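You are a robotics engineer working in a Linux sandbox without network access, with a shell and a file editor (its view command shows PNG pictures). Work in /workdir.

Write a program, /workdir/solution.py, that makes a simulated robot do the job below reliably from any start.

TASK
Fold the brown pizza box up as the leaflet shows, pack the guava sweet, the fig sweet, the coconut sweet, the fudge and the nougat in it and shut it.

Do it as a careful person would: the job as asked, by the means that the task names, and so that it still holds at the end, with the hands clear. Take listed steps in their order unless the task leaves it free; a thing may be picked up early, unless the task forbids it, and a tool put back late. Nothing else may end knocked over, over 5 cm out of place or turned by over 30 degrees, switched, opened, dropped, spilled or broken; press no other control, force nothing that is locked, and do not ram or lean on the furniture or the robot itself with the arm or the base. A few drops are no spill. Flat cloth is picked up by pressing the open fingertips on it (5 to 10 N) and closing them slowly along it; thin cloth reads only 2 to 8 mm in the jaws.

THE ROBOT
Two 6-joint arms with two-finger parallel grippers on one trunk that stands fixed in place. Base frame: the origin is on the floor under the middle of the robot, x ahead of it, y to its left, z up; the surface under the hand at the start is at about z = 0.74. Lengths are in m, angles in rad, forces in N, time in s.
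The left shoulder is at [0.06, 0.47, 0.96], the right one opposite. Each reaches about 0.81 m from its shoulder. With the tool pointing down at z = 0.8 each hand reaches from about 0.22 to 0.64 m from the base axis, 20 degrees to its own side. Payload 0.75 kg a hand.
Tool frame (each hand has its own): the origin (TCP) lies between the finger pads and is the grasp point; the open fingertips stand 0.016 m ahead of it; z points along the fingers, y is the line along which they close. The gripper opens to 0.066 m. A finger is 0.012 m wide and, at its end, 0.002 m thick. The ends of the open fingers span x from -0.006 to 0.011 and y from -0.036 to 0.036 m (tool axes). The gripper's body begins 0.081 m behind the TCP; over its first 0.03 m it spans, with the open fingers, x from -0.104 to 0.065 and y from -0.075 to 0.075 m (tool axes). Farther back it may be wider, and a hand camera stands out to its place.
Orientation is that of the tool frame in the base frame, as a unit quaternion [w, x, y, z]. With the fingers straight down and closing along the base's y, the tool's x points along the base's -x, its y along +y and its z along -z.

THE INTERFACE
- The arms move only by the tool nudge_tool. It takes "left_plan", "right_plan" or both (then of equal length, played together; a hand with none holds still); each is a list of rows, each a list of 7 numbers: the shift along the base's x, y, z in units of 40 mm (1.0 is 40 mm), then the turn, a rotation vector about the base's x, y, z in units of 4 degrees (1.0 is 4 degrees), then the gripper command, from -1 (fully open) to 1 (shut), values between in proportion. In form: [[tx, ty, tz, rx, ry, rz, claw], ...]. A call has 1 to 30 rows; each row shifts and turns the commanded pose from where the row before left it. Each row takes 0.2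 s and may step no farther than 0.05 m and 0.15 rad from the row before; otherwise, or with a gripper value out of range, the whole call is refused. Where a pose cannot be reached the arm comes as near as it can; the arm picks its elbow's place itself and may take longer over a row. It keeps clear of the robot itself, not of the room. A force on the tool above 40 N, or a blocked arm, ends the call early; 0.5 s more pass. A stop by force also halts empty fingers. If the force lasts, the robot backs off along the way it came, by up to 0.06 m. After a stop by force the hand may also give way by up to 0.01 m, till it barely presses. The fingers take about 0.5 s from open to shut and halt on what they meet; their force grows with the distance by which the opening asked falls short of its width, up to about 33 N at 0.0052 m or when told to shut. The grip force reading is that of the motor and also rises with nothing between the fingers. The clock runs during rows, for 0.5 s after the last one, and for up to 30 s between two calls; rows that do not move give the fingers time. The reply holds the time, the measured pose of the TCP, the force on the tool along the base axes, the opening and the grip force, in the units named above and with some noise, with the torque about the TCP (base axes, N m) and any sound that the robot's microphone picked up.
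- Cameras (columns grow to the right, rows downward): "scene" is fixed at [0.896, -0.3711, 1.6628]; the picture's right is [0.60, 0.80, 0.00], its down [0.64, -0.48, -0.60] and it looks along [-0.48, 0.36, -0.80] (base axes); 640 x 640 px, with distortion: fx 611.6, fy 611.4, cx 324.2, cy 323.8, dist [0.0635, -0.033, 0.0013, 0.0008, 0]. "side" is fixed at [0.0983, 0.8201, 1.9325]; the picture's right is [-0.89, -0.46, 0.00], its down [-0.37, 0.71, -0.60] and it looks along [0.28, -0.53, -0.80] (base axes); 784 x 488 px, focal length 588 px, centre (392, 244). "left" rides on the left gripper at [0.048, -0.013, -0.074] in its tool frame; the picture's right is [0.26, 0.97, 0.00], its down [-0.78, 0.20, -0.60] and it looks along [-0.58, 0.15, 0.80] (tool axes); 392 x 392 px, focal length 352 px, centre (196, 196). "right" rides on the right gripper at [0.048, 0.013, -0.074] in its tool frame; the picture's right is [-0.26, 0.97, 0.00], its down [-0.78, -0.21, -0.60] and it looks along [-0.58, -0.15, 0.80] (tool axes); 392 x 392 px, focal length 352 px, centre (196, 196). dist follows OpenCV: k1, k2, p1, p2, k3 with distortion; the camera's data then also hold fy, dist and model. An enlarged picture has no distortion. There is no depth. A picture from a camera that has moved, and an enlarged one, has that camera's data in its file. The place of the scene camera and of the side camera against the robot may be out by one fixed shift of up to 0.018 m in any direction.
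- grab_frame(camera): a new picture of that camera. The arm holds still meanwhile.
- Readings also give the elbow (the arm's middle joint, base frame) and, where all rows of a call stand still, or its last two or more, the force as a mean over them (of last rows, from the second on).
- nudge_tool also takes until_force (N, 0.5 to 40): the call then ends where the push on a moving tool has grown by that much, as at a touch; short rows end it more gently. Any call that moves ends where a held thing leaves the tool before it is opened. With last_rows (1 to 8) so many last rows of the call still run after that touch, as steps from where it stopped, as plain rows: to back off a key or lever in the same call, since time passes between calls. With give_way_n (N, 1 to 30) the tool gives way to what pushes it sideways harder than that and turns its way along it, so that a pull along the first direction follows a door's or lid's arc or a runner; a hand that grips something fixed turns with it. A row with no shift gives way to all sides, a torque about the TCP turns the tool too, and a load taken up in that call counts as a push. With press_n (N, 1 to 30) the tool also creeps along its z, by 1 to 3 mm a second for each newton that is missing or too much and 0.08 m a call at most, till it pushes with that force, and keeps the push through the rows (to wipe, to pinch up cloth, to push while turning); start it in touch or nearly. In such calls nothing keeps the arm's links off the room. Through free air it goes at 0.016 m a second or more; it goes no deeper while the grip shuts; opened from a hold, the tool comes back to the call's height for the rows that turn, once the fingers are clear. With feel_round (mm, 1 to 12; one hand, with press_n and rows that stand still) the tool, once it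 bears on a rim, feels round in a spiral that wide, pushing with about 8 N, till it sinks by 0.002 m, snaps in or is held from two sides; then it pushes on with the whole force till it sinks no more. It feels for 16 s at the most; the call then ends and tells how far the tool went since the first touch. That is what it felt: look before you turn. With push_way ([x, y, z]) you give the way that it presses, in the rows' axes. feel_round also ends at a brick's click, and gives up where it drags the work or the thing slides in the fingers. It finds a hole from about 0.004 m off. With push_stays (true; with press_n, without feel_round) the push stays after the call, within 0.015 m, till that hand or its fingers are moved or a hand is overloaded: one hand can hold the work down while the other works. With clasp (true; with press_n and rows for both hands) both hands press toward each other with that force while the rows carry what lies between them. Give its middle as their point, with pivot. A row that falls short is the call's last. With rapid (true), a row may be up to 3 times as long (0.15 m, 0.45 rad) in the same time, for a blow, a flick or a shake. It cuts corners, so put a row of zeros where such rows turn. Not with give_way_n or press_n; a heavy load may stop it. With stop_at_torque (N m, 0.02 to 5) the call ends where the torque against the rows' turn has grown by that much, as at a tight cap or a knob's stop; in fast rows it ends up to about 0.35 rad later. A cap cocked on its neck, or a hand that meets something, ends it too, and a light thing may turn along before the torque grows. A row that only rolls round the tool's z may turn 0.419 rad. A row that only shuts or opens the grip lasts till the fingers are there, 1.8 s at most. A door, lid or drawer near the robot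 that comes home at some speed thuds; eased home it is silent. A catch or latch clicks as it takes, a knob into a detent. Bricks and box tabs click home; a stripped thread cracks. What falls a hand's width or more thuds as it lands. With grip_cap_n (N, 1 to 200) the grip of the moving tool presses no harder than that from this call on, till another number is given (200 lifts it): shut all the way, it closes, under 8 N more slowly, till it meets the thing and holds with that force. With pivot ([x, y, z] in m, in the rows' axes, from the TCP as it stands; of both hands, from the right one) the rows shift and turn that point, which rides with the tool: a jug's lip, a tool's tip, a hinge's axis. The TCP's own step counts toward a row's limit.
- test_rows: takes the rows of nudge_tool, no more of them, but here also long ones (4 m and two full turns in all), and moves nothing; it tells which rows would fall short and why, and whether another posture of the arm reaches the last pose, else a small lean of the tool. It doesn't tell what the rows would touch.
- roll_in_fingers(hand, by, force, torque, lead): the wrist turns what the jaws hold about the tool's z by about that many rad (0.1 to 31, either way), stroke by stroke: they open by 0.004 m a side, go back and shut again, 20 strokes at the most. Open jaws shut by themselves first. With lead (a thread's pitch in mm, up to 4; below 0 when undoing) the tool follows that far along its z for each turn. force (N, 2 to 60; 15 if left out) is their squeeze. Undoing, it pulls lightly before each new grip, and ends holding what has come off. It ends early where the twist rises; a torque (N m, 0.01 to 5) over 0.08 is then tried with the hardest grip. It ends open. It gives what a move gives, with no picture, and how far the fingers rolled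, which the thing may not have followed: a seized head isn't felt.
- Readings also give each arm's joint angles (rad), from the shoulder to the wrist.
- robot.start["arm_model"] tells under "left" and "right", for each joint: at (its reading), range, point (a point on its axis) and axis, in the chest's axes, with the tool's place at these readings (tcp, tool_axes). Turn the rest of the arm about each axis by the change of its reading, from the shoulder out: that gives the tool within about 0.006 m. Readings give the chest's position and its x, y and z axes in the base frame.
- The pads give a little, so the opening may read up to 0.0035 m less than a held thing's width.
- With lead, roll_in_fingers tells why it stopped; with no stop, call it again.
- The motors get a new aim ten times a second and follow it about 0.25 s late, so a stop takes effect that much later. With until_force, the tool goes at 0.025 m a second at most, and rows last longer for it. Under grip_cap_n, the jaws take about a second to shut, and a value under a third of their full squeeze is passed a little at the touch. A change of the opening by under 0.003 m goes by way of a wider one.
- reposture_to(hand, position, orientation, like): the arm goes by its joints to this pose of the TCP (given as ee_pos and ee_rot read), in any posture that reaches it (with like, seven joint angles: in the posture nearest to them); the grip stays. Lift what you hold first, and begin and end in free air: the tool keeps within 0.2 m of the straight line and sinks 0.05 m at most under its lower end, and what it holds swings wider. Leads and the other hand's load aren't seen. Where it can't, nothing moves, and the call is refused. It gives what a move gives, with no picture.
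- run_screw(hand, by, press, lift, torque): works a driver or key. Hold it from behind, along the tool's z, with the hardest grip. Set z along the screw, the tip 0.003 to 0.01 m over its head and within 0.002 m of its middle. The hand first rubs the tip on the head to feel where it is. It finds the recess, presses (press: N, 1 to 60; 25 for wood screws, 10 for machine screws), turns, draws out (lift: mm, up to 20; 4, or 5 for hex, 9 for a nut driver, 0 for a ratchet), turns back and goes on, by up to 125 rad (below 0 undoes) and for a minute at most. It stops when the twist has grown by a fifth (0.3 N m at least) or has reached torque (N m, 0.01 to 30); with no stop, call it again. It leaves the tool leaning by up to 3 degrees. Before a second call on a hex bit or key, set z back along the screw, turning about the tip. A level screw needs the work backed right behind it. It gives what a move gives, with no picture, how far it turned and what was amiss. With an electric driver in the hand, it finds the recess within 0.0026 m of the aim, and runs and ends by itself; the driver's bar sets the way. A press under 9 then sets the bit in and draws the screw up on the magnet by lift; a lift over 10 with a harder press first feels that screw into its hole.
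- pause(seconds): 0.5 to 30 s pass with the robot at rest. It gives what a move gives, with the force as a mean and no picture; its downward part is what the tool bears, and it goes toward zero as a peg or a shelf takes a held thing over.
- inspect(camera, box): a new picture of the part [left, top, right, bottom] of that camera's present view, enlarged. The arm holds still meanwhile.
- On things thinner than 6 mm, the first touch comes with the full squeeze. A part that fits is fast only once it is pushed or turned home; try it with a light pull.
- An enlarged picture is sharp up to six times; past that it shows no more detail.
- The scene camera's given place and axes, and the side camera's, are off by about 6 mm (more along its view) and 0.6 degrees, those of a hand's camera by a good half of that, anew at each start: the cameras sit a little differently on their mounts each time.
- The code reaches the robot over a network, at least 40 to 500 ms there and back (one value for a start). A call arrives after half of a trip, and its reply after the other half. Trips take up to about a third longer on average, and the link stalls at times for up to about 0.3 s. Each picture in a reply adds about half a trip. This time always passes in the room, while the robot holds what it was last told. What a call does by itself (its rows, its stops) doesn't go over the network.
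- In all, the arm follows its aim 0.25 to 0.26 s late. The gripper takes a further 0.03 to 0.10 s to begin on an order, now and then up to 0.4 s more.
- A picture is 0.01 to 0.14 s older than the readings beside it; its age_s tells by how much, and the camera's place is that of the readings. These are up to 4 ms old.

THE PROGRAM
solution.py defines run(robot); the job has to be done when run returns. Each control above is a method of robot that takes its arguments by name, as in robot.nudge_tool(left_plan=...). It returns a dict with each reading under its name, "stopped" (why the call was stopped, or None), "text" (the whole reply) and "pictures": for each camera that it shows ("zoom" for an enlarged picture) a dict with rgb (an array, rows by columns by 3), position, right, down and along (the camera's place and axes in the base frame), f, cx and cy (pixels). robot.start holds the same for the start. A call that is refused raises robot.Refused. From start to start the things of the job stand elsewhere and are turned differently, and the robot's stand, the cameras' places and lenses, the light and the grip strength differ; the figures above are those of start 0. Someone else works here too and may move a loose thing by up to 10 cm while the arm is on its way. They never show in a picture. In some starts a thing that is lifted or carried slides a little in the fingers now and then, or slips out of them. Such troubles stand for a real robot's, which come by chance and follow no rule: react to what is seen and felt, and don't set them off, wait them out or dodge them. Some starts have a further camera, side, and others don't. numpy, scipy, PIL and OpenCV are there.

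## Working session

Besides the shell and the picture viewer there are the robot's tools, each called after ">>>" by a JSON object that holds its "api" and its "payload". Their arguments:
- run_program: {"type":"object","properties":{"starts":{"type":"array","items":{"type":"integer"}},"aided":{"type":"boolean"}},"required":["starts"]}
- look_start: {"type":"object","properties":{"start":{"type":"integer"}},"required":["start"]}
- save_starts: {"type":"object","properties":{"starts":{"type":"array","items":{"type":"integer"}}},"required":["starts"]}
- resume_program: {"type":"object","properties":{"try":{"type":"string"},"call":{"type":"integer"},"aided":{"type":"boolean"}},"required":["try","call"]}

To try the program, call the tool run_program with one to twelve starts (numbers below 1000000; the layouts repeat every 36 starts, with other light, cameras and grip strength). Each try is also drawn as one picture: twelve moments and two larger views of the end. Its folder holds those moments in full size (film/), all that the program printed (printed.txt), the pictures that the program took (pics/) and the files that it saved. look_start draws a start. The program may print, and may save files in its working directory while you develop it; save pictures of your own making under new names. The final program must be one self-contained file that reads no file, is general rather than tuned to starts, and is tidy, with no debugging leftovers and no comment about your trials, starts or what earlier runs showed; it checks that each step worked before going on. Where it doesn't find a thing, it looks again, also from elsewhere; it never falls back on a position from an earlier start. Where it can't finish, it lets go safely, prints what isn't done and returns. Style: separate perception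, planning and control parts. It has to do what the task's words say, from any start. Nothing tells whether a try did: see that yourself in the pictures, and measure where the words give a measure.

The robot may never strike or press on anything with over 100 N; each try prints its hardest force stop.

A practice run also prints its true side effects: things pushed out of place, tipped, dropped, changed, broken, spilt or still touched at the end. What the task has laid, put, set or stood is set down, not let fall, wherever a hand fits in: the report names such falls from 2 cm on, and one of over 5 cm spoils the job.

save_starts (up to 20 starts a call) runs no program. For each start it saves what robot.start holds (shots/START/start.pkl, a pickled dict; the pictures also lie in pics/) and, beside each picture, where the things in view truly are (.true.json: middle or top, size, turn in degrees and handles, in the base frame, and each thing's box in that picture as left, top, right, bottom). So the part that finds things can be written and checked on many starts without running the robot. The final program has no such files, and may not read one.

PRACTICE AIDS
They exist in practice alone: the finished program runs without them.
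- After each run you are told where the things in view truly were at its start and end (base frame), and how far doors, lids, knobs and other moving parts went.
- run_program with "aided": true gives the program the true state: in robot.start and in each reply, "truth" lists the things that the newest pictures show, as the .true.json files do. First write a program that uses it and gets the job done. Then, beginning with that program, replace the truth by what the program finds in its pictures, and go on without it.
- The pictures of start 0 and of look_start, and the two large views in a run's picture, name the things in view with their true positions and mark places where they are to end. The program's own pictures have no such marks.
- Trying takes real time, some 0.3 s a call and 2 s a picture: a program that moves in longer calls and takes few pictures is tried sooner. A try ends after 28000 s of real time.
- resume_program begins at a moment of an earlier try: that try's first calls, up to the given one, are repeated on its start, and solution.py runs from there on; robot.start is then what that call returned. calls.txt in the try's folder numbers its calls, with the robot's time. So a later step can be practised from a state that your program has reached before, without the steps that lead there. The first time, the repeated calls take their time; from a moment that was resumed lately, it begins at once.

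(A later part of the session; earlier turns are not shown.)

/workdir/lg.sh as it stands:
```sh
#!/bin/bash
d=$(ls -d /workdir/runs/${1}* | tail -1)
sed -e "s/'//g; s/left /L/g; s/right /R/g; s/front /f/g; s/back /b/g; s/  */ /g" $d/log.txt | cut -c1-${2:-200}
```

```bash
cd /workdir; cat src/e_control.py src/g_main.py exp/dev.py exp/watch.py exp/e21.py
```

```text
# ---------------------------------------------------------------- control


class Setback(Exception):
    """A move did not go as planned; the step may be tried again."""


class Slip(Setback):
    """The jaws have lost what they pressed on."""


class Unfinished(Exception):
    """The job cannot be taken any further."""


class Arm:
    """Turns poses into rows, allowing for the joints' errors, friction, sag and softness."""

    FRICTION = np.array([2.5, 16.5, 8.0, 2.5, 4.0, 3.5]) / 1000
    SAG = np.array([0, 2.8, 1.4, 0, 0, 0]) / 1000
    STIFFNESS = np.array([140.0, 210, 230, 60, 110, 30])

    def __init__(self, name, start):
        self.name = name
        self.kinematics = Kinematics(start['arm_model'][name], np.array(start['chest position'], float))
        self.calibration = Calibration(self.kinematics)
        self.friction = self.FRICTION.copy()
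        self.read(start)
        self.restart(self.q - self.SAG * self.kinematics.weight_torques(self.q), OPEN)

    def read(self, reply):
        self.q = self.kinematics.solve(np.array(reply[self.name + '_ee_pos']), from_quat(reply[self.name + '_ee_rot']),
                                       np.array(reply[self.name + '_joint angles'])[JOINTS])[0]
        self.opening, self.grip = reply[self.name + '_finger_gap'], reply[self.name + '_finger_force']
        self.force = np.array(reply.get(self.name + '_mean force', reply[self.name + '_ft_force']))

    def restart(self, commanded, gap):
        """Takes the place where the arm stands as its goal, with these joint angles commanded."""
        self.command, self.aim, self.goal = self.kinematics.pose(commanded), self.q.copy(), self.pose().but(gap=gap)
        self.heading, self.came, self.bias = np.zeros(6), np.zeros(6), np.zeros(6)

    def pose(self):
        p, R = self.kinematics.pose(self.q + self.calibration.joint_errors(self.q))
        return Pose(p + R @ TIP, R, self.opening)

    def joints_along(self, path):
        """The readings at which the hand truly is at each pose, or None if one is out of reach."""
        q, joints = self.aim + self.calibration.joint_errors(self.aim), []
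        for pose in path:
            q, miss = self.kinematics.solve(*pose.tool(), q)
            if miss > 0.001:
                return None
            joints.append(q - self.calibration.joint_errors(q))
        return joints

    def travel(self, start, end, step=0.04):
        """A straight path between two poses on which the hand turns the way its joints allow."""
        first, last = (self.kinematics.reach(*pose.tool())[0] for pose in (start, end))
        count = 1 + int(max(np.linalg.norm(end.tip - start.tip) / step, np.linalg.norm((last - first)[3:]) / 0.14,
                            np.linalg.norm(turn_of(end.axes @ start.axes.T)) / 0.12))
        path = []
        for u in np.arange(1, count) / count:
            pose = Pose(start.tip + (end.tip - start.tip) * u, self.kinematics.pose(first + (last - first) * u)[1],
                        start.gap + (end.gap - start.gap) * u)
            path.append(self.nearest(pose, 0.59))
        return path + [end]

    def nearest(self, pose, reach=0.56):
        """The pose, drawn towards the shoulder until the arm reaches it with something to spare."""
        wrist = pose.tip - pose.axes[:, 2] * WRIST - SHOULDERS[self.name]
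        return pose.but(tip=pose.tip - unit(wrist * [1, 1, 0]) * max(np.linalg.norm(wrist) - reach, 0))

    def way_to(self, pose, height):
        """A path that goes up to a height above the table, across, and down to a pose. Far places are left and neared
        along a line from the shoulder."""
        ends = [each.raised(max(0, TABLE + height - each.tip[2])) for each in (self.goal, pose)]
        first, last = ends
        if np.linalg.norm(last.tip - first.tip) > 0.15:
            first, last = (each.but(tip=each.tip - unit((each.tip - SHOULDERS[self.name]) * [1, 1, 0]) * max(each.tip[0] - 0.52, 0))
                           for each in ends)
        up = [self.goal.raised(0)] * bool(self.goal.push.any()) + [ends[0]] + [first] * bool(first.tip[0] < ends[0].tip[0])
        down = [ends[1]] * bool(last.tip[0] < ends[1].tip[0]) + [pose]
        return through(self.goal, up, 0.04) + self.travel(first, last) + through(last, down, 0.04)

    def rows(self, path, joints):
        rows = []
        for pose, q in zip(path, joints):
            self.heading = np.clip(self.heading + (q - self.aim) / 0.0015, -1, 1)
            self.aim, self.goal = q, pose
            rows += self.rows_to_aim()
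        return rows

    def rows_to_aim(self):
        p, R, points, axes = self.kinematics.chain(self.aim)
        torques = np.cross(axes, p + R @ (TIP + [0, self.goal.finger, 0]) - points) @ self.goal.push
        p, R = self.kinematics.pose(self.aim - self.SAG * self.kinematics.weight_torques(self.aim)
                                    + self.friction * self.heading + self.bias + torques / self.STIFFNESS)
        shift, w = p - self.command[0], turn_of(R @ self.command[1].T)
        self.command = p, R
        count = 1 + int(max(np.linalg.norm(shift) / 0.049, np.linalg.norm(w) / 0.148))
        claw = np.clip(1 - 2 * self.goal.gap / OPEN, -1, 1)
        return [[float(v) for v in np.r_[shift / count / 0.04, w / count / (4 * DEG), claw]]] * count

    def rest(self):
        """Rows that take the allowance for friction away again, so that the joints do not creep on."""
        self.came, self.heading = self.heading, np.zeros(6)
        return self.rows_to_aim()

    def learn(self):
        """Learns from where the arm has come to rest in free air; tells whether it is close to its goal."""
        error = self.aim - self.q
        off = np.abs(error) > np.array([0.7, 0.8, 1.2, 4, 3, 4]) / 1000
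        lesson = error * off * (np.abs(self.came) > 0.9)
        self.bias += 0.6 * lesson
        self.friction = np.clip(self.friction + 0.3 * lesson * self.came, 0.5 * self.FRICTION, 1.4 * self.FRICTION)
        close = np.linalg.norm(self.goal.tip - self.pose().tip) < 0.0015 and np.abs(error).max() < 0.012
        self.heading = np.sign(error) * off * (not close)
        return close


class Hands:
    """Moves the two arms and takes their pictures."""

    def __init__(self, robot):
        self.robot, self.heard = robot, ''
        self.arms = {name: Arm(name, robot.start) for name in ('left', 'right')}

    def take(self, reply):
        for arm in self.arms.values():
            arm.read(reply)
        self.heard += reply['text']
        if 'held thing' in (reply['stopped'] or ''):
            for arm in self.arms.values():
                arm.command = arm.kinematics.pose(arm.q)
            raise Slip(reply['stopped'])
        if reply['stopped'] or 'out of reach' in reply['text']:
            for arm in self.arms.values():
                arm.restart(arm.q, arm.goal.gap)
            raise Setback(reply['stopped'] or 'a hand fell short')

    def regain(self, rise, keep=None):
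        """Lifts both hands off what they touch and makes their commanded poses known again; one may keep its grip."""
        for arm in self.arms.values():
            arm.restart(arm.kinematics.solve(*arm.command, arm.q)[0], arm.goal.gap)
        for _ in range(3):
            try:
                gaps = {arm: 0.0 if arm is keep else min(arm.opening + 0.004, OPEN) for arm in self.arms.values()}
                self.play({arm: through(arm.goal.but(gap=gap), [arm.nearest(arm.goal.raised(rise), REACH).but(gap=gap)], 0.012)
                           for arm, gap in gaps.items()})
                for arm in self.arms.values():
                    p, R = arm.command
                    self.take(self.robot.reposture_to(hand=arm.name, position=p.tolist(), orientation=to_quat(R),
                                                      like=np.insert(arm.q, 2, 0).tolist()))
                return
            except (Setback, self.robot.Refused):
                rise /= 2
        raise Setback('the hands are stuck')

    def send(self, plans, **options):
        count = max(len(rows) for rows in plans.values())
        plans = {arm.name + '_plan': rows + [[0.0] * 6 + rows[-1][6:]] * (count - len(rows)) for arm, rows in plans.items()}
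        for first in range(0, count, 30):
            self.take(self.robot.nudge_tool(**{key: rows[first:first + 30] for key, rows in plans.items()}, **options))

    def play(self, paths, wait=2, **options):
        """Runs a path of poses for each of these arms at the same time."""
        joints, plans = {arm: arm.joints_along(path) for arm, path in paths.items()}, {}
        if None in joints.values():
            raise Setback('out of reach')
        for arm, path in paths.items():
            rows = arm.rows(path, joints[arm]) or arm.rows_to_aim()
            plans[arm] = rows + ([[0.0] * 6 + rows[-1][6:]] * wait + arm.rest() if wait else [])
        self.send(plans, **options)

    def persist(self, arm, path, **options):
        """Runs a path, and goes on from where it stopped if card shifts between the jaws."""
        paths = {arm: path}
        for _ in range(4):
            try:
                return self.play(paths, wait=0, **options)
            except Slip as slip:
                arm.aim, done = arm.q.copy(), int(re.search(r'row (\d+)', str(slip)).group(1))
                path = path[min(done, len(path) - 1):]
                paths = {**{other: [] for other in self.arms.values()}, arm: path}

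    def move(self, arm, *poses, step=0.025, **options):
        self.play({arm: through(arm.goal, poses, step)}, **options)

    def go(self, poses, height=0.085, **options):
        """Takes each of these arms to its pose, over whatever is lower than the height."""
        self.play({arm: arm.way_to(pose, height) for arm, pose in poses.items()}, **options)

    def settle(self, arm):
        for _ in range(2):
            if arm.learn():
                return
            self.play({arm: []})

    def view(self, arm):
        reply = self.robot.grab_frame(camera=arm.name)
        return HandView(reply['pictures'][arm.name], arm.calibration, arm.q, arm.opening)


def run(robot):
    job = Job(robot)
    try:
        job.run()
    except (Unfinished, Setback, robot.Refused) as reason:
        print('Stopped:', reason)
    job.clear_hands()
    for part in job.left_to_do:
        print('Not done:', part)


import pickle, copy, re
SEEN=set()
FAKE=False
LOG=open('log.txt','w')
def log(*a):
    print(*a,file=LOG); LOG.flush()
np.set_printoptions(precision=1,suppress=True,linewidth=200)
def freeze(o,memo):
    if id(o) in memo: return memo[id(o)]
    if isinstance(o,Spy): return ('SPY',)
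    if isinstance(o,np.ndarray) and o.size>50000: return o
    if type(o).__module__==Spy.__module__ and hasattr(o,'__dict__'):
        r=memo[id(o)]={'CLASS':type(o).__name__}; r.update({k:freeze(v,memo) for k,v in vars(o).items()}); return r
    if isinstance(o,dict): return {k:freeze(v,memo) for k,v in o.items()}
    if isinstance(o,(list,tuple)): return type(o)(freeze(v,memo) for v in o)
    return copy.deepcopy(o)
def thaw(o,memo,spy):
    if id(o) in memo: return memo[id(o)]
    if isinstance(o,tuple) and len(o)==1 and isinstance(o[0],str) and o[0]=='SPY': return spy
    if isinstance(o,dict) and 'CLASS' in o:
        c=globals()[o['CLASS']]; r=memo[id(o)]=c.__new__(c); r.__dict__.update({k:thaw(v,memo,spy) for k,v in o.items() if k!='CLASS'}); return r
    if isinstance(o,dict): return {k:thaw(v,memo,spy) for k,v in o.items()}
    if isinstance(o,(list,tuple)): return type(o)(thaw(v,memo,spy) for v in o)
    return o
class Spy:
    """counts calls, keeps truth and pictures"""
    def __init__(s,robot):
        s.robot=robot; s.start=robot.start; s.Refused=robot.Refused; s.n=0; s.truth={}; s.fresh={}; s.states={}; s.shots=[]; s.r=robot.start; s.note(robot.start)
        s.cams={k:{a:b for a,b in v.items() if a!='rgb'} for k,v in robot.start.get('pictures',{}).items()}
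    def note(s,r):
        for t in r.get('truth',[]): s.truth[t['name'].replace('brown pizza ','').replace('box ','')]=t
    def __getattr__(s,name):
        def call(**kw):
            r=getattr(s.robot,name)(**kw); s.n+=1; s.note(r)
            if 'left_ee_pos' in r: s.r=r
            for l in r['text'].split('\n'):
                if l.strip() and not l.startswith(('time:','left_','right_','chest ','left joints','right joints')) and name!='test_rows':
                    key=re.sub(r'[-\d.]+','',l)[:60]
                    if not FAKE and any(w in l for w in('sound','click','thud','hear','fell','reach')) or (key not in SEEN and not any(w in l for w in('taken','times; it','stopped in','stops so'))): log('  TEXT #%d'%s.n,l[:200])
                    SEEN.add(key)
            if r.get('stopped'): log('  STOP #%d'%s.n,r['stopped'][11:85])
            if r.get('pictures'): s.shots.append(dict(n=s.n,reply={k:v for k,v in s.r.items() if k not in('pictures','truth','text')},pics={k:dict(v,rgb=cv2.imencode('.png',v['rgb'])[1]) for k,v in r['pictures'].items()},truth=dict(s.truth)))
            return r
        return call
    def tell(s,tag=''):
        b=s.truth.get('box',{'centre':[0,0,0]}); r=s.r
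        log(tag,'#%d'%s.n,'t%.0f'%r['time'],np.array(b.get('centre'))*1000,b.get('yaw'),b.get('tilt') or '',{k:v['now'] for k,v in s.truth.items() if abs(v.get('now',0))>1.5},
            'F',*[np.array(r[h+'_ft_force']) for h in('left','right')],'gap %.1f %.1f'%(r['left_finger_gap']*1000,r['right_finger_gap']*1000))
    def zoom(s,X,half=0.13,cam='scene'):
        p=s.cams[cam]; d=np.array(X)-p['position']; z=d@p['along']
        u=p['cx']+p['f']*(d@p['right'])/z; v=p['cy']+p['f']*(d@p['down'])/z; h=p['f']*half/z
        s.inspect(camera=cam,box=[int(u-h),int(v-h),int(u+h),int(v+h)])
    def mark(s,tag,job):
        s.states[s.n]=dict(job=freeze(job,{}),truth=dict(s.truth),cams=s.cams); log('MARK',tag,s.n)
    def resume(s,run,n):
        st=pickle.load(open('/workdir/runs/%s/state.pkl'%run,'rb'))[n]; s.n=n; s.truth=st['truth']; s.cams=st['cams']; return thaw(st['job'],{},s)
    def save(s):
        pickle.dump(s.states,open('state.pkl','wb')); pickle.dump(s.shots,open('shots.pkl','wb'))
def run(robot):
    global SPY
    SPY=Spy(robot)
    try: main(SPY)
    finally: SPY.save()


def ang(name): return SPY.truth.get(name,{'now':0})['now']
def angs(*names): return '/'.join('%.0f'%ang(n) for n in names)
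def short(n): return ''.join(w[0] for w in n.split()).upper() if ' ' in n else n
OFFSET=np.zeros(2)
def box_line(j):
    T=SPY.truth.get('box'); b=j.box
    if T is None or FAKE: return 'at %.0f,%.0f,%.0f'%(b['x']*1000,b['y']*1000,b['yaw']/DEG)
    e=(np.array([b['x'],b['y']])-T['centre'][:2]-OFFSET)*1000
    return 'at %.0f,%.0f,%.0f err %.0f,%.0f,%.0f'%(b['x']*1000,b['y']*1000,b['yaw']/DEG,*e,(b['yaw']/DEG-T['yaw']+180)%360-180)
def hinges(j,names): return ' '.join('%s %.0f(%.0f)'%(short(n),j.box[n]/DEG,ang(n)) for n in names)
def wrap(cls,name,after):
    f=getattr(cls,name)
    def g(s,*a,**k):
        r=f(s,*a,**k); after(s,r,*a,**k); return r
    setattr(cls,name,g)
def stamp(): return '#%d t%.0f'%(SPY.n,SPY.r['time'])
def keep(j,tag,n):
    for sh in [x for x in SPY.shots if set(x['pics'])&{'left','right'}][-n:]: sh.update(box=j.box.values,prior=j.box.values,tag=tag,cal={k:a.calibration.values for k,a in j.arms.items()})
_view=Hands.view
def view(s,arm):
    v=_view(s,arm); global LAST; LAST=(LAST+[v])[-2:]
    if JOB.box is not None: keep(JOB,'view',1)
    return v
LAST=[]; Hands.view=view
def after_overview(j,r,step,choices=()):
    if SPY.r['time']>LIMIT: raise Unfinished('too long')
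    if isinstance(step,ShutLid): lid_line(j,'seen')
    keep(j,'overview',2); log(' ov',stamp(),box_line(j),'sh%.2f'%share(LAST,j.box),hinges(j,dict.fromkeys(n for w in choices for n in w[0])))
def after_look(j,r,arm,choices=(),higher=0):
    keep(j,'look',2 if higher else 1)
    if choices: log('  look',hinges(j,dict.fromkeys(n for w in choices for n in w[0])))
def sweet_line(s):
    T=SPY.truth.get(s.name); t='%s %.0f,%.0f,%.0f h%.0f'%(s.name[:3],*s.foot[:2]*1000,s.yaw/DEG%180,s.size[2]*1000)
    return t+(' err %.0f,%.0f,%.0f'%(*(s.foot[:2]-T['centre'][:2]-OFFSET)*1000,(s.yaw/DEG-T['yaw']+90)%180-90) if T and not FAKE else '')
def after_survey(j,r):
    global OFFSET
    log('SURVEY',stamp(),box_line(j))
    if 'box' in SPY.truth: OFFSET=np.array([j.box['x'],j.box['y']])-SPY.truth['box']['centre'][:2]
    log('  ',' | '.join(map(sweet_line,j.sweets.values()))); SPY.mark('survey',j)
wrap(Job,'overview',after_overview); wrap(Job,'look',after_look); wrap(Job,'survey',after_survey)
wrap(Job,'perform',lambda j,r,steps: (SPY.mark(type(steps[0]).__name__[:4]+' '+steps[0].name,j)))
wrap(Job,'pack',lambda j,r,steps: SPY.mark('packed',j))
wrap(Job,'drag',lambda j,r,goal,**k: log(' drag to',box_line(j)))
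wrap(Job,'sight',lambda j,g,name: log(' sight',stamp(),sweet_line(j.sweets[name]),g.hand[0],g.across,g.tilt,'flip'*g.flip))
wrap(Job,'carry',lambda j,r,name,g,p: log(' put',sweet_line(j.sweets[name]),'unseen' if j.sweets[name] is p else 'off %.0f'%(np.linalg.norm(j.sweets[name].foot-p.foot)*1000)))
wrap(Job,'search',lambda j,r,name: log(' searched',sweet_line(j.sweets[name])))
wrap(Job,'roll_front',lambda j,r,s: log(' rolled',angs(*FRONT)))
def attempt(s,work):
    try: work(); return True
    except Setback as e:
        import traceback; log(' SETBACK',stamp(),str(e)[:60],[f.name for f in traceback.extract_tb(e.__traceback__)][2:-2])
        if FAKE and not isinstance(e,Slip): SPY.bad=getattr(SPY,'__dict__').get('bad',0)+1
        s.hands.regain(0.04); return False
Job.attempt=attempt
def guarded(f):
    def main(robot):
        try: f(robot)
        except Exception as e:
            import traceback; log('CRASH',repr(e)[:200],[(f.name,f.lineno) for f in traceback.extract_tb(e.__traceback__)][-5:])
            if FAKE: raise
    return main
def resume(robot,run,n):
    global JOB,OFFSET
    JOB=j=robot.resume(run,n); j.arms=j.hands.arms; T=robot.truth.get('box')
    if T: OFFSET=np.array([j.box['x'],j.box['y']])-T['centre'][:2]
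    return j
LIMIT=1700
def lid_line(j,tag):
    if FAKE: return
    SPY.zoom(j.box.point(0,20,50),0.2); T=SPY.truth
    log('  LID',tag,stamp(),angs('back wall','lid','lid flap','left lid wing','right lid wing'),'lid@',j.box.local(np.array(T['lid']['centre'])+np.r_[OFFSET,0]).round()[1:],box_line(j),'fl%.0f'%(j.box['lid flap']/DEG))
for n in('swing_lid','tuck_flap','press_lid'): wrap(Job,n,lambda j,r,s,n=n: lid_line(j,n[:5]))
_play=Hands.play
def play(s,paths,*a,**k):
    _play(s,paths,*a,**k)
    import sys; f=sys._getframe(1); names=(f.f_code.co_name,f.f_back.f_code.co_name)
    if not FAKE and 'tuck_flap' in names and names[0] not in('settle',): log('   tuck',SPY.n,angs('back wall','lid','lid flap'),'y%.0f'%(JOB.box.local(np.array(SPY.truth['box']['centre'])+np.r_[OFFSET,0])[1]),*[JOB.box.local(x.pose().tip).round()[1:] for x in paths])
Hands.play=play
@guarded
def main(robot):
    global JOB
    JOB=Job(robot)
    try: JOB.run()
    except (Unfinished,Setback) as e: log('STOPPED',repr(e))
    JOB.clear_hands(); log('END',stamp(),JOB.left_to_do)
```

```bash
cd /workdir; cat src/f_job.py
```

```text
FULL_GRIP, SOFT_GRIP = 200, 5


class Job:
    """Folds the box, packs it and shuts it, and looks after each step whether it has worked."""

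    def __init__(self, robot):
        self.robot, self.hands = robot, Hands(robot)
        self.arms, self.box, self.room, self.sweets, self.packed = self.hands.arms, None, None, {}, {}
        self.left_to_do = ['fold the box'] + ['pack the ' + name for name in SWEETS] + ['shut the box']

    def run(self):
        self.survey()
        steps = leaflet(self.box) + [Pack(), ShutLid(self.box)]
        for index in range(len(steps) - 2):
            self.perform(steps[index:])
        self.left_to_do.remove('fold the box')
        self.pack(steps[-2:])
        self.perform(steps[-1:])
        self.left_to_do.remove('shut the box')

    def perform(self, steps):
        """Repeats the first of these steps until the pictures show it done."""
        step = steps[0]
        work = {FoldFlap: self.fold_flap, TuckEar: self.tuck_ear, TrueWall: self.true_wall, RollFront: self.roll_front,
                ShutLid: self.shut_lid}[type(step)]
        margin = 0.0
        for _ in range(7):
            if step.done(self.box):
                return
            if not self.attempt(lambda: (self.make_ready(steps, margin), work(step))):
                margin += 0.004
            self.overview(step, step.choices())
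        if not step.done(self.box):
            raise Unfinished(f'the {step.name} did not stay in place')

    def attempt(self, work):
        """Does some work; after a setback, frees the hands and tells so."""
        try:
            work()
            return True
        except Setback:
            self.hands.regain(0.04)
            return False

    # looking

    def views_from(self, poses, height):
        """A picture of each of these hands from its pose."""
        for _ in range(3):
            goals = {self.arms[hand]: self.arms[hand].nearest(pose) for hand, pose in poses.items()}
            if self.attempt(lambda: self.hands.go(goals, height, grip_cap_n=FULL_GRIP)):
                break
        return [self.hands.view(self.arms[hand]) for hand in poses]

    def scan(self):
        poses = zip(*(scan_poses(hand) for hand in self.arms))
        return [view for pair in poses for view in self.views_from(dict(zip(self.arms, pair)), 0.2)]

    def survey(self):
        """Finds the blank, calibrates the arms on it, and then finds the sweets and the free table."""
        fixed = [Picture(data) for name, data in self.robot.start['pictures'].items() if name not in self.arms]
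        for target, heading in (((0.38, 0), 90), ((0.44, 0), 60), ((0.33, 0), 75)):
            views = self.views_from({hand: looking_at(hand, np.r_[target, TABLE], 0.24, heading) for hand in self.arms}, 0.2)
            box = calibrate(views, find_box(views + fixed, Box(0.4, 0, TABLE, 0), np.arange(0, 360, 4) * DEG), (50, 35, 24))
            for pair in zip(*(survey_poses(box, hand) for hand in self.arms)):
                views += self.views_from(dict(zip(self.arms, pair)), 0)
            self.box = calibrate(views, box, (60, 45, 30, 20, 13, 8, 5, 3, 3))
            for arm in self.arms.values():
                arm.goal = arm.pose()
            if share(views, self.box) > 0.6:
                break
            fixed = [Picture(self.robot.grab_frame(camera='scene')['pictures']['scene'])]
        else:
            raise Unfinished('the flat box was not found')
        scanned = self.scan()
        for name in SWEETS:
            sweet = find_sweet(scanned + views[:2], name, self.box) or find_sweet(views + fixed, name, self.box)
            self.sweets.update({name: sweet} if sweet else {})
        self.room = Room(Ground(scanned + views + fixed, self.box, self.sweets.values()))

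    def overview(self, step, choices=()):
        """Both hands look at the box from above its ends, and from higher up if it is not where it should be."""
        views = []
        for higher, lean in ((0, 5), (60, 0), (30, -8)):
            poses = {hand: watching(self.box, hand, 0, y, step.height + higher, lean)
                     for hand, y in zip(hands_for(self.box), (-60, step.watch))}
            views += self.views_from(poses, 0.8 * step.height * MM)
            box = measure(views, self.box, choices)
            if share(views, box) < 0.55:
                box = max(box, measure(views, self.box, choices, wide=True), key=lambda each: support(views, each))
            if share(views, box) > 0.42:
                break
        self.box = box

    def look(self, arm, choices=(), higher=0.0):
        """A hand looks at the part of the box that it is about to touch or has just touched, and perhaps again from higher up."""
        views = [self.hands.view(arm)]
        if higher:
            views += self.views_from({arm.name: arm.goal.raised(higher)}, 0)
        box = measure(views, self.box, choices)
        found, expected = agreement(views, box)
        if found < 0.3 * expected - 5:
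            raise Setback('the box is not where it was')
        self.box = box

    def approach(self, arm, pose, height=0.07):
        self.hands.go({arm: pose}, height, grip_cap_n=FULL_GRIP)
        self.hands.settle(arm)
        self.look(arm)

    def expect(self, degrees):
        self.box = self.box.changed({name: angle * DEG for name, angle in degrees.items()})

    # placing the box

    def make_ready(self, steps, margin):
        """Drags the box to where the hands can do the next step, with the sweets out of its way."""
        for _ in range(4 if lid_angle(self.box) < 10 else 0):
            goal = self.room.place_for(steps, self.box, margin)
            blocking = [name for name, sweet in self.sweets.items() if in_the_way(sweet, self.box, goal or self.box)]
            if blocking and not self.packed:
                for name in blocking:
                    self.park(name)
                self.overview(steps[0])
            if goal is None:
                return
            self.drag(goal)
            self.overview(steps[0])

    def drag(self, goal, push=7):
        """Both hands press on the card and slide it over the table."""
        spots = {self.arms[hand]: spot for hand, spot in self.room.drag_spots(self.box, goal).items()}
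        way = goal.point(0, 0, 0) - self.box.point(0, 0, 0)
        count = 2 + int(np.linalg.norm(way) / 0.01 + abs(goal['yaw'] - self.box['yaw']) / 0.05)
        x, y, _ = goal.point(0, 0, 0) + way * min(0.2, 0.007 / (np.linalg.norm(way) + 1e-6))
        paths = {arm: [holding(each, arm.name, *spot, 0.05, push) for each in on_the_way(self.box, goal.changed(dict(x=x, y=y)), count)]
                 for arm, spot in spots.items()}
        self.hands.go({arm: path[0].raised(0.007) for arm, path in paths.items()}, wait=0)
        self.hands.play({arm: through(arm.goal, [path[0].raised(0.003), path[0]], 0.02) for arm, path in paths.items()})
        self.hands.play({arm: [pose.but(push=pose.push + unit(pose.tip - before.tip + 1e-9) * 0.6 * push)
                               for before, pose in zip(path, path[1:])] for arm, path in paths.items()}, wait=0)
        self.box = goal
        for _ in range(2):
            lags = {arm: (path[-1].tip - arm.pose().tip) * [1, 1, 0] for arm, path in paths.items()}
            if max(np.linalg.norm(lag) for lag in lags.values()) > 0.003:
                self.hands.play({arm: through(arm.goal, [arm.goal.but(tip=arm.goal.tip + lag)], 0.005)
                                 for arm, lag in lags.items()}, wait=0)

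    def hold(self, step):
        """The other hand presses the card on the table."""
        arm, pose = self.arms[step.holder], holding(self.box, step.holder, *step.hold)
        self.hands.play({arm: arm.way_to(pose.raised(0.007), 0.085) + through(pose.raised(0.007), [pose.raised(0.002), pose])})

    # folding

    def pinch(self, arm, flap, tilt, roll):
        self.approach(arm, Pinch(self.box, flap, arm.name, tilt).open(7))
        pinch = Pinch(self.box, flap, arm.name, tilt)
        self.hands.move(arm, pinch.open(3), pinch.open(-0.5, 14), wait=0)
        self.hands.play({arm: [pinch.open(-0.5, 14, 0)]}, grip_cap_n=10, wait=0)
        least = max(arm.opening - 0.005, (flap.width + 1) * MM)
        if arm.opening > least:
            self.hands.play({arm: pinch.levelling(arm.opening)}, wait=0)
        gap = arm.opening
        for part in ((0, 9, 1.5), (9, roll, 2.5)):
            if arm.opening > least:
                self.hands.play({arm: pinch.rolling(gap, *part)}, wait=0)
        last, gap = arm.goal, min(OPEN, arm.opening + 0.005)
        self.hands.play({arm: [last.but(push=last.push / 2), last.raised(0.003).but(gap=gap), last.raised(0.02).but(gap=gap)]}, wait=0)
        self.hands.move(arm, pinch.open(45), grip_cap_n=FULL_GRIP)

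    def lift_edge(self, arm, flap, roll):
        """Pinches a flap until its edge stays high enough above the table for a finger to get at it."""
        for index, tilt in enumerate((-3.3, -3.7, -2.9, -3.5, -3.1, -4.0, None)):
            if flap.edge(self.box)[1] > (9 if index < 3 else 7):
                return
            if tilt is None:
                raise Setback('the edge stays down')
            try:
                self.pinch(arm, flap, tilt, roll)
            except Slip:
                self.hands.regain(0.04)
            self.look(arm, [angles_of(flap.last, -2, 43)], 0.07)

    def fold_flap(self, step):
        arm = self.arms[step.hand]
        self.lift_edge(arm, step.lift, 27)
        now = min(self.box[step.name] / DEG, 88)

        def start():
            pose = step.path(self.box, [now], now)[0]
            return pose.raised(0.001).but(tip=pose.tip + self.box.way(*step.flap.out, 0) * 0.006 + UP * 0.001)

        self.hands.go({arm: start().raised(0.05)}, 0.07, wait=0)
        self.hold(step)
        self.hands.move(arm, start())
        self.hands.settle(arm)
        self.look(arm)
        path, rest = step.path(self.box, between(now, step.goal, 7), now), set_after(step.goal)
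        path.append(path[-1].but(push=path[-1].push + unit(path[-1].push) * step.extra))
        self.hands.play({arm: [start(), path[0]] + path}, wait=step.dwell)
        back = step.path(self.box, between(step.goal, max(now, rest - 10), 20), rest)
        self.expect({step.name: rest + 5})
        step.least -= 1
        self.hands.play({arm: back + through(back[-1], [back[-1].raised(0.04)])}, wait=0)

    def tuck_ear(self, step):
        arm, now = self.arms[step.hand], self.box[step.name] / DEG
        angles = between(min(now - 18, 60), step.goal, 10)
        self.hold(step)
        self.approach(arm, ear_path(self.box, step.name, arm.name, angles[:1], now)[0])
        self.hands.play({arm: ear_path(self.box, step.name, arm.name, angles, now)}, wait=5)
        back = ear_path(self.box, step.name, arm.name, between(step.goal, 68, 20), set_after(step.goal))
        self.expect({step.name: 88})
        self.hands.play({arm: back + through(back[-1], [back[-1].raised(0.05)])}, wait=0)

    def true_wall(self, step):
        arm, step.least = self.arms[step.hand], step.least - 2
        self.hold(step)
        self.approach(arm, nudge_pose(self.box, step.name, arm.name, self.box[step.name] / DEG - 10))
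        self.hands.move(arm, nudge_pose(self.box, step.name, arm.name, 96, 3), step=0.004, wait=15)
        away = nudge_pose(self.box, step.name, arm.name, 72)
        self.expect({step.name: 88})
        self.hands.move(arm, away, away.raised(0.04), step=0.012, wait=0)

    def roll_front(self, step):
        arm, hands = self.arms[step.hand], self.hands
        if self.box['front wall'] < 8 * DEG:
            self.lift_edge(arm, step.lift, 35)
        hands.go({arm: watching(self.box, arm.name, 0, -160, 90, 22)}, 0.11, wait=0)
        self.hold(step)
        self.look(arm)
        path = raise_front_path(self.box, arm.name)
        hands.go({arm: path[0]}, 0.11)
        hands.settle(arm)
        hands.heard = ''
        hands.persist(arm, path[1:])
        hands.persist(arm, roll_in_path(self.box, arm.name, path[-1]))

        def pinched(z, push):
            return astride(self.box, arm.name, -98.3, z, 10, 0, push).but(gap=0.0)

        hands.persist(arm, [astride(self.box, arm.name, -98.5, 6, gap, 0, 3) for gap in (27, 20, 13)] + [pinched(6, 2)] * 2)
        for squeeze in (9, 12, 14, 14):
            if 'click' in hands.heard or arm.opening > 0.014:
                break
            hands.persist(arm, through(arm.goal, [pinched(18, -8)], 0.004), grip_cap_n=4)
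            down = [pinched(18, 0), pinched(16, 2 * squeeze), pinched(8, 2 * squeeze)]
            hands.persist(arm, down[:1] * 2 + through(down[0], down[1:], 0.003), grip_cap_n=squeeze)
        hands.persist(arm, [astride(self.box, arm.name, -105, 9, 24, 0)] * 3, grip_cap_n=FULL_GRIP)
        if 'click' in hands.heard:
            self.expect(dict.fromkeys(FRONT + ('left side', 'right side', 'left front ear', 'right front ear'), 90))
            self.press_front_down(step)

    def press_front_down(self, step):
        arm, holder = self.arms[step.hand], self.arms[step.holder]
        on_top = Pose.at(self.box.point(0, -91.5, 52), leaning(self.box, arm.name, (0, 0), (1, 0)), 0.06, push=16)
        self.hands.go({holder: watching(self.box, holder.name, 0, step.watch)}, wait=0)
        self.approach(arm, on_top.raised(0.012), 0.075)
        on_top = on_top.but(tip=self.box.point(0, -91.5, 52))
        self.hands.move(arm, on_top.raised(0.003), on_top, step=0.006)

    def lift_lid(self, step):
        """Raises the lid by its flap, so that its end stays high enough for the fingers to get behind it."""
        arm, now = self.arms[step.hand], lid_angle(self.box)
        self.approach(arm, lid_lift_path(self.box, arm.name, [now])[0].but(gap=0.03).backed(0.035), 0.1)
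        up, down = (lid_lift_path(self.box, arm.name, angles) for angles in (between(now, 70, 4), between(70, 26, 8)))
        self.hands.move(arm, up[0].but(gap=0.03), step=0.012)
        self.hands.play({arm: up[:1]}, grip_cap_n=10)
        self.hands.persist(arm, up + up[-1:] * 12 + down)
        free = arm.goal.but(gap=0.04)
        self.hands.play({arm: [free] * 3 + through(free, [free.backed(0.04)], 0.015)}, grip_cap_n=FULL_GRIP, wait=0)
        self.box = lid_at(self.box, 18)

    def swing_lid(self, step):
        """One hand pushes the lid over until it is ajar, while the other backs the front wall."""
        rear, front = self.arms[step.hand], self.arms[step.holder]
        stop = backing(self.box, front.name, 'front wall', 0)
        self.hands.go({front: stop.backed(0.02)}, 0.1)
        self.hands.settle(front)
        self.hands.move(front, stop, step=0.01)
        path = lid_swing_path(self.box, rear.name, between(lid_angle(self.box) - 4, step.AJAR, 5))
        outside = path[0].but(tip=path[0].tip + self.box.way(0, 1, 0) * 0.03, push=NO_PUSH)
        self.hands.go({rear: outside}, outside.tip[2] - TABLE + 0.08)
        self.hands.settle(rear)
        self.hands.play({rear: through(outside, path[:1], 0.01) + path})
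        self.box = lid_at(self.box, step.AJAR)

    def tuck_flap(self, step):
        """The front hand takes over the lid by its flap; the rear one then backs the box while the flap is pushed in."""
        rear, front, hands = self.arms[step.hand], self.arms[step.holder], self.hands
        rest = self.box['lid flap'] / DEG
        hands.move(front, front.goal.backed(0.03), tuck_pose(self.box, front.name, step.AJAR, rest).backed(0.025))
        hands.settle(front)
        self.box = track([hands.view(front)], self.box, {'x': 0.003, 'y': 0.003, 'yaw': 0.02, 'lid': DEG, 'lid flap': 2 * DEG}, (15, 8, 4))
        lid, rest = lid_angle(self.box), self.box['lid flap'] / DEG
        hands.move(front, *(tuck_pose(self.box, front.name, lid, flap) for flap in (rest - 8, rest + 8)), step=0.004)
        stop = backing(self.box, rear.name, 'back wall', 0)
        hands.go({rear: stop.but(tip=stop.tip + self.box.way(0, 1, 0) * 0.015)}, 0.125)
        hands.settle(rear)
        states = np.concatenate([np.linspace((lid, rest + 8), (162, 108), 12), np.linspace((162, 108), (167, 108), 6)[1:],
                                 np.linspace((167, 108), (171.5, 102), 6)[1:]])
        tuck = [tuck_pose(self.box, front.name, *state) for state in states]
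        hands.move(rear, stop, step=0.005)
        hands.play({front: tuck, rear: [backing(self.box, rear.name, 'back wall', np.linalg.norm(pose.push)) for pose in tuck]})
        self.box = lid_at(self.box, 171)
        hands.play({front: through(tuck[-1], [tuck[-1].backed(0.008), tuck[-1].backed(0.05)], 0.008),
                    rear: through(rear.goal, [stop, stop.backed(0.02)], 0.005)}, wait=0)

    def press_lid(self, step):
        front, rear = self.arms[step.holder], self.arms[step.hand]
        self.hands.go({rear: backing(self.box, rear.name, 'back wall', 0).backed(0.02).raised(0.06).but(
            tip=self.box.point(0, 230, 110))}, 0, wait=0)
        pose = lid_press_pose(self.box, front.name)
        self.hands.go({front: pose.raised(0.04)}, 0.1)
        self.hands.move(front, pose.raised(0.002), pose, step=0.006, wait=10)
        self.box = lid_at(self.box, 180).changed({'lid flap': np.pi / 2})
        self.hands.move(front, pose.raised(0.002), pose.raised(0.04), step=0.01, wait=0)

    def shut_lid(self, step):
        if lid_angle(self.box) < 11:
            return self.lift_lid(step)
        if lid_angle(self.box) < step.AJAR:
            self.swing_lid(step)
            self.tuck_flap(step)
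        self.press_lid(step)

    # the sweets

    def others(self, name):
        return [sweet for sweet in self.sweets.values() if sweet.name != name]

    def search(self, name):
        """Looks for a sweet all over the table and in the box."""
        views = self.scan()
        for _ in range(2):
            sweet = find_sweet(views, name, self.box)
            if sweet:
                self.sweets[name] = sweet
                return
            views += self.views_from({hand: watching(self.box, hand, 0, y, 200, 0) for hand, y in zip(hands_for(self.box), (-40, 80))}, 0.2)
        sweet = find_sweet([Picture(self.robot.grab_frame(camera='scene')['pictures']['scene'])], name, self.box)
        if not sweet:
            raise Setback(f'the {name} is not in sight')
        self.sweets[name] = sweet

    def sight(self, name):
        """Brings a hand over a sweet and finds it exactly; gives the grip for it."""
        for _ in range(5):
            if name not in self.sweets:
                self.search(name)
            known = self.sweets[name]
            grip = self.room.grip_for(known, self.box, self.others(name))
            arm = self.arms[grip.hand]
            goals = {other: standby(other.name) for other in self.arms.values() if other is not arm}
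            self.hands.go({**goals, arm: arm.nearest(grip.lookout(known), REACH)}, 0.1, grip_cap_n=FULL_GRIP)
            self.hands.settle(arm)
            views = [self.hands.view(arm)]
            sweet = find_sweet(views, name, self.box, known.foot)
            if not sweet:
                views += self.views_from({arm.name: arm.goal.raised(0.13)}, 0)
                sweet = find_sweet(views, name, self.box, known.foot)
            if not sweet:
                del self.sweets[name]
                continue
            self.sweets[name] = sweet
            if len(views) == 1 and np.linalg.norm(sweet.foot - known.foot) < 0.02 and abs(np.sin(sweet.yaw - known.yaw)) < 0.3:
                return grip
        raise Setback(f'the {name} was not found')

    def take(self, name, grip):
        arm, sweet = self.arms[grip.hand], self.sweets[name]
        pose = grip.pose(sweet)
        over = pose.backed(0.02).raised(0.012)
        self.hands.play({arm: arm.travel(arm.goal, over, 0.025)})
        self.hands.settle(arm)
        self.hands.move(arm, pose, step=0.01)
        if arm.pose().tip[2] - pose.tip[2] > 0.009:
            raise Setback('a finger stands on the sweet')
        self.hands.play({arm: [pose.but(gap=0.0)]}, grip_cap_n=SOFT_GRIP, wait=0)
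        if abs(arm.opening - sweet.size[grip.across]) > 0.006:
            self.hands.play({arm: [pose] * 2}, wait=0)
            raise Setback('the jaws have missed the sweet')

    def put(self, grip, placed):
        """Carries the held sweet to a place and sets it down there."""
        arm, width = self.arms[grip.hand], placed.size[grip.across]
        pose = Grip(grip.hand, grip.across, grip.tilt, False).pose(placed).but(gap=0.0)
        for _ in range(3):
            try:
                self.hands.go({arm: pose.raised(0.035)}, 0.075)
                self.hands.settle(arm)
                self.hands.move(arm, pose, step=0.008)
                break
            except Slip:
                raise
            except Setback:
                self.hands.regain(0.02, keep=arm)
        if arm.opening < width - 0.012:
            raise Slip('the sweet is gone')
        free = arm.goal.but(gap=min(arm.opening + 0.008, OPEN))
        self.hands.play({arm: [free] * 3 + through(free, [free.raised(0.015), free.raised(0.06)], 0.015)}, wait=0)
        self.sweets[placed.name] = placed

    def carry(self, name, grip, placed):
        """Takes a sweet to a place and tells whether it is then seen to lie there."""
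        self.take(name, grip)
        try:
            self.put(grip, placed)
        except Slip:
            self.sweets[name] = placed.moved([*self.arms[grip.hand].pose().tip[:2], TABLE], placed.yaw)
            raise
        lookout = Grip(grip.hand, grip.across, grip.tilt, False).lookout(placed).raised(0.02)
        sweet = find_sweet(self.views_from({grip.hand: lookout}, 0), name, self.box, placed.foot)
        self.sweets[name] = sweet if sweet and (np.linalg.norm(sweet.foot - placed.foot) < 0.04 or sweet.foot[2] == TABLE) else placed

    def park(self, name):
        def work():
            grip = self.sight(name)
            self.carry(name, grip, self.room.parking(self.sweets[name], grip, self.box, self.others(name)))

        for _ in range(4):
            if self.attempt(work):
                return

    def pack_one(self, name, step):
        """Packs a sweet, or first sets it down near its hand if it cannot be taken straight from above."""
        grip, others = self.sight(name), self.others(name)
        sweet = self.sweets[name]
        if grip.tilt or grip.across == 0:
            return self.carry(name, grip, self.room.parking(sweet, grip, self.box, others))
        place = next(each for each in step.places(self.box, grip.hand) if each not in self.packed.values())
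        self.carry(name, grip, sweet.moved(self.box.point(*place, 3), self.box['yaw']))
        if Pack.holds(self.box, self.sweets[name]):
            self.packed[name] = place
            self.left_to_do.remove('pack the ' + name)

    def pack(self, steps):
        self.attempt(lambda: self.make_ready(steps, 0.0))
        for name in SWEETS:
            for _ in range(7):
                if name not in self.packed:
                    self.attempt(lambda: self.pack_one(name, steps[0]))
        self.overview(steps[0], [angles_of('lid flap', 40, 110)])

    def clear_hands(self):
        self.attempt(lambda: self.hands.go({arm: standby(hand) for hand, arm in self.arms.items()}, 0.15, grip_cap_n=FULL_GRIP))
```

```bash
cd /workdir; ls runs | tail -12; ./lg.sh 033_start66 150 | head -70
```

```text
030_start30
031_start30
032_start0
032_start22
032_start30
032_start9
033_start36
033_start45
033_start48
033_start58
033_start65
033_start66
SURVEY #39 t70 at 334,24,183 err -6,5,1
 gua 298,358,8 h26 err -4,-2,0 | fig 320,453,103 h28 err -6,0,-2 | coc 532,324,173 h22 err -7,5,5 | fud 359,-451,101 h24 err 10,1,-4 | nou 453,-374,47
MARK survey 39
 look LS 11(12)
 look LS 17(19)
 ov #77 t158 at 324,28,185 err -0,1,1 sh0.81 LS 91(92) LFE -41(-40) LBE -39(-40)
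MARK Fold Lside 77
 sight #80 t165 nou 453,-372,46 h24 err 8,4,1 r 1 0 
 put nou 420,-540,180 h24 err 12,2,1 off 0
 ov #93 t190 at 323,28,185 err -0,1,1 sh0.84 
 drag to at 394,30,180 err 11,4,-1
 ov #101 t203 at 383,27,182 err 0,2,1 sh0.88 
 look RS 12(12)
 ov #124 t257 at 385,25,182 err 0,1,1 sh0.81 RS 86(87) RFE -17(-18) RBE -20(-18)
MARK Fold Rside 124
 ov #133 t281 at 385,26,183 err 0,1,1 sh0.77 LS 82(83) LBE 88(88)
MARK Tuck Lbear 133
 ov #141 t302 at 385,26,183 err 0,1,1 sh0.79 RS 74(76) RBE 89(89)
MARK Tuck Rbear 141
 ov #151 t326 at 384,26,183 err -0,1,1 sh0.79 LS 79(81) LFE 93(90)
MARK Tuck Lfear 151
 ov #161 t350 at 383,26,183 err -0,1,1 sh0.77 RS 72(75) RFE 89(89)
MARK Tuck Rfear 161
 ov #170 t372 at 383,26,183 err -0,1,1 sh0.74 LS 91(92)
MARK True Lside 170
 ov #179 t394 at 382,25,183 err 1,1,1 sh0.76 RS 86(88)
MARK True Rside 179
 look IW 10(10)
 look IW 10(10)
 look IW 24(22)
 STOP #221 row 2 (Rhand): the force on the tool passed its limit at 40 N (the re
 SETBACK #221 t494 stopped in row 2 (Rhand): the force on the tool passed [g, roll_front, persist, play, play]
 ov #227 t502 at 363,26,174 err 1,1,1 sh0.62 FW 48(47) WT 55(3) IW 20(76)
 rolled 79/2/120
 ov #239 t535 at 326,65,153 err 0,2,1 sh0.60 FW 46(47) WT 55(3) IW 20(76)
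 drag to at 378,70,180 err -9,-3,10
 ov #247 t552 at 383,73,171 err -0,1,1 sh0.68 
 drag to at 382,70,180 err -1,0,5
 ov #255 t565 at 385,74,175 err -1,2,1 sh0.65 
 rolled 83/3/126
 ov #267 t594 at 346,109,154 err -1,1,1 sh0.59 FW 46(47) WT 56(3) IW 21(76)
 sight #269 t602 gua 297,359,10 h26 err -6,-1,2 l 1 0 
 put gua 422,401,179 h26 err -6,2,1 off 2
 ov #281 t626 at 345,109,154 err -2,0,1 sh0.57 
 drag to at 378,110,180 err -6,-1,12
 ov #289 t640 at 379,114,169 err -1,1,1 sh0.67 
 sight #293 t648 coc 534,322,168 h22 err -5,4,0 l 1 0 
 put coc 420,520,1 h22 err -8,1,2 off 0
 ov #305 t672 at 379,113,169 err -1,1,1 sh0.68 
 drag to at 378,110,180 err 0,-1,6
 ov #312 t683 at 378,112,175 err -1,1,1 sh0.68 
 rolled 78/2/90
 ov #323 t712 at 356,136,161 err -1,2,2 sh0.54 FW 45(46) WT 56(3) IW 21(76)
 drag to at 378,140,180 err -5,0,10
 ov #331 t727 at 376,142,170 err -2,-0,1 sh0.63 
 drag to at 378,140,180 err 0,-2,6
 ov #339 t740 at 378,143,174 err -2,-0,1 sh0.63 
 rolled 72/6/115
 ov #350 t769 at 343,192,152 err -2,1,0 sh0.59 FW 45(47) WT 57(3) IW 22(76)
 sight #352 t776 gua 422,400,179 h26 err -6,2,1 l 1 0 
 put gua 420,400,179 h26 err -6,1,-0 off 0
 ov #365 t801 at 342,191,153 err -3,1,1 sh0.56 
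 drag to at 378,140,180 err 2,-2,8
 ov #373 t817 at 374,144,173 err -2,-1,1 sh0.63 
 rolled 73/6/115
 ov #386 t848 at 347,201,149 err -3,1,1 sh0.56 FW 45(47) WT 57(4) IW 22(76)
 sight #388 t856 gua 419,400,0 h26 err -7,1,1 l 1 0 
 put gua 422,400,1 h26 err -7,2,2 off 2
 ov #403 t883 at 347,200,150 err -3,-0,2 sh0.49 
 drag to at 378,140,180 err 0,-4,10
```

```bash
cd /workdir; ./lg.sh 033_start36 150 | head -110
```

```text
SURVEY #39 t73 at 453,52,186 err -1,-5,-1
 gua 352,387,152 h26 err 8,0,-0 | fig 485,356,161 h28 err 5,-1,2 | coc 455,474,165 h22 err 7,-0,1 | fud 395,-391,117 h24 err -3,2,1 | nou 533,-398,79 
MARK survey 39
 drag to at 390,50,180 err -10,0,-3
 ov #45 t91 at 399,51,182 err -0,0,-1 sh0.87 
 look LS 2(0)
 look LS 17(12)
 ov #84 t179 at 391,51,184 err 1,1,-1 sh0.79 LS 91(93) LFE -41(-41) LBE -38(-41)
MARK Fold Lside 84
 look RS 14(15)
 ov #110 t242 at 392,53,184 err 0,2,-1 sh0.79 RS 87(89) RFE -25(-25) RBE -26(-25)
MARK Fold Rside 110
 drag to at 394,40,180 err 1,1,-3
 ov #116 t254 at 392,40,182 err 1,1,-1 sh0.79 
 ov #126 t279 at 393,41,182 err -0,1,-1 sh0.75 LS 82(83) LBE 91(91)
MARK Tuck Lbear 126
 ov #136 t304 at 393,40,182 err -0,1,-1 sh0.77 RS 77(79) RBE 93(91)
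MARK Tuck Rbear 136
 ov #146 t330 at 393,41,182 err 0,2,-1 sh0.75 LS 77(82) LFE 88(91)
MARK Tuck Lfear 146
 ov #155 t353 at 391,40,182 err -0,1,-1 sh0.74 RS 72(76) RFE 88(89)
MARK Tuck Rfear 155
 ov #164 t377 at 390,40,183 err -0,1,-1 sh0.69 LS 91(92)
MARK True Lside 164
 ov #174 t402 at 389,38,183 err 0,1,-1 sh0.70 RS 87(90)
MARK True Rside 174
 sight #178 t413 fud 393,-390,115 h24 err -4,3,-1 r 1 0 
 put fud 419,-449,1 h24 err -6,3,-0 off 1
 ov #190 t437 at 389,38,183 err 0,1,-1 sh0.68 
 look IW 10(9)
 look IW 13(11)
 TEXT #224 heard: click, click
 rolled 89/89/90
 ov #234 t544 at 388,34,182 err -1,0,-1 sh0.70 FW 88(89) WT 90(89) IW 90(90)
MARK Roll fwall 234
 drag to at 378,50,180 err -1,-4,-1
 ov #242 t557 at 381,51,181 err 0,0,-1 sh0.69 
 look LLW -0(0)
 look LLW -0(0)
 look LLW 4(0)
 look LLW 0(0)
 look LLW -2(0)
 look LLW -2(0)
 SETBACK #317 t710 the edge stays down []
 ov #323 t718 at 376,51,179 err -0,0,-1 sh0.69 LLW -2(0)
 look LLW 3(0)
 look LLW -2(0)
 look LLW -3(0)
 look LLW -3(0)
 look LLW -3(0)
 look LLW 0(0)
 SETBACK #400 t875 the edge stays down []
 ov #406 t883 at 372,52,178 err 0,-0,-1 sh0.67 LLW -1(0)
 look LLW -0(0)
 look LLW -1(0)
 look LLW -0(0)
 look LLW -2(0)
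 look LLW -3(0)
 look LLW -0(0)
 SETBACK #481 t1038 the edge stays down []
 ov #487 t1046 at 371,50,177 err 0,0,-1 sh0.70 LLW -2(0)
 look LLW -2(0)
 look LLW -0(0)
 look LLW 0(0)
 look LLW -2(0)
 look LLW -2(0)
 look LLW 0(0)
 SETBACK #556 t1188 the edge stays down []
 ov #562 t1196 at 364,54,176 err 1,0,-1 sh0.64 LLW -1(0)
 drag to at 378,50,180 err 1,-3,1
 ov #568 t1208 at 377,53,179 err -0,1,-0 sh0.68 
 look LLW -1(0)
 look LLW 0(0)
 look LLW -2(0)
 look LLW -2(0)
 look LLW -3(0)
 look LLW 0(0)
 SETBACK #641 t1356 the edge stays down []
 ov #647 t1364 at 367,51,177 err 0,-0,-1 sh0.69 LLW -0(0)
 drag to at 378,50,180 err -2,-1,0
 ov #653 t1377 at 381,51,179 err 0,-0,-1 sh0.65 
 drag to at 378,50,180 err -1,0,-1
 ov #660 t1389 at 380,50,180 err -0,0,-1 sh0.68 
 drag to at 378,50,180 err 0,0,-1
 ov #668 t1402 at 383,50,180 err -0,0,-0 sh0.69 
 drag to at 378,50,180 err 2,0,-1
 ov #676 t1415 at 382,50,180 err 1,-0,-1 sh0.68 
 look LLW -1(0)
 look LLW 0(0)
 look LLW 0(0)
 look LLW -2(0)
 look LLW -2(0)
 look LLW -0(0)
 SETBACK #751 t1569 the edge stays down []
 ov #757 t1577 at 376,46,180 err 1,0,-0 sh0.69 LLW -2(0)
 drag to at 378,50,180 err -3,-2,0
 ov #765 t1592 at 381,51,179 err 1,0,-1 sh0.69 
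 drag to at 378,50,180 err 0,1,-1
 ov #771 t1603 at 378,49,180 err 1,-0,-1 sh0.68 
 drag to at 378,50,180 err 0,1,-1
 ov #779 t1616 at 378,49,180 err 0,-0,-1 sh0.70 
 drag to at 378,50,180 err -1,0,-1
 ov #785 t1627 at 379,51,180 err 0,-0,-1 sh0.69 
 look LLW -2(0)
 look LLW -2(0)
 look LLW 0(0)
 look LLW -2(0)
 look LLW -2(0)
 look LLW -3(0)
 SETBACK #859 t1777 the edge stays down []
```

```bash
cd /workdir; ./lg.sh 033_start48 170 | head -70
```

```text
SURVEY #39 t73 at 463,-7,183 err 2,1,0
 gua 671,332,105 h26 err -0,-1,0 | fig 472,331,66 h28 err -1,0,3 | coc 390,312,83 h22 err -1,-2,-0 | fud 602,-493,165 h24 err 3,1,-2 | nou 714,-435,100 h24 err 1,1,-6
MARK survey 39
 drag to at 394,50,180 err -11,2,0
 ov #47 t93 at 406,48,180 err 0,-1,-0 sh0.73 
 drag to at 394,50,180 err -2,-1,1
 ov #55 t106 at 396,51,180 err -0,-1,1 sh0.64 
 look LS 15(12)
 ov #81 t166 at 391,52,181 err -1,-1,0 sh0.60 LS 90(93) LFE -43(-40) LBE -41(-40)
MARK Fold Lside 81
 look RS 18(14)
 ov #107 t227 at 391,50,181 err -0,-1,-0 sh0.58 RS 28(88) RFE 10(-21) RBE 1(-21)
 ov #118 t259 at 390,49,181 err -0,-0,-0 sh0.60 RS 31(92) RFE 4(-29) RBE 10(-29)
 ov #128 t288 at 390,49,181 err -0,-0,1 sh0.58 RS 31(93) RFE 7(-35) RBE 7(-35)
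 ov #140 t321 at 390,48,181 err -0,-1,1 sh0.57 RS 31(94) RFE 7(-36) RBE 7(-36)
 ov #151 t352 at 390,47,181 err 0,-1,1 sh0.58 RS 34(94) RFE 10(-36) RBE 7(-36)
 ov #161 t382 at 389,47,181 err -0,-1,1 sh0.55 RS 37(94) RFE 10(-36) RBE 7(-36)
 ov #173 t416 at 389,47,181 err -0,-1,1 sh0.57 RS 25(94) RFE 7(-37) RBE 10(-37)
STOPPED Unfinished(the Rside did not stay in place)
END #174 t421 [fold the box, pack the guava sweet, pack the fig sweet, pack the coconut sweet, pack the fudge, pack the nougat, shut the box]
```

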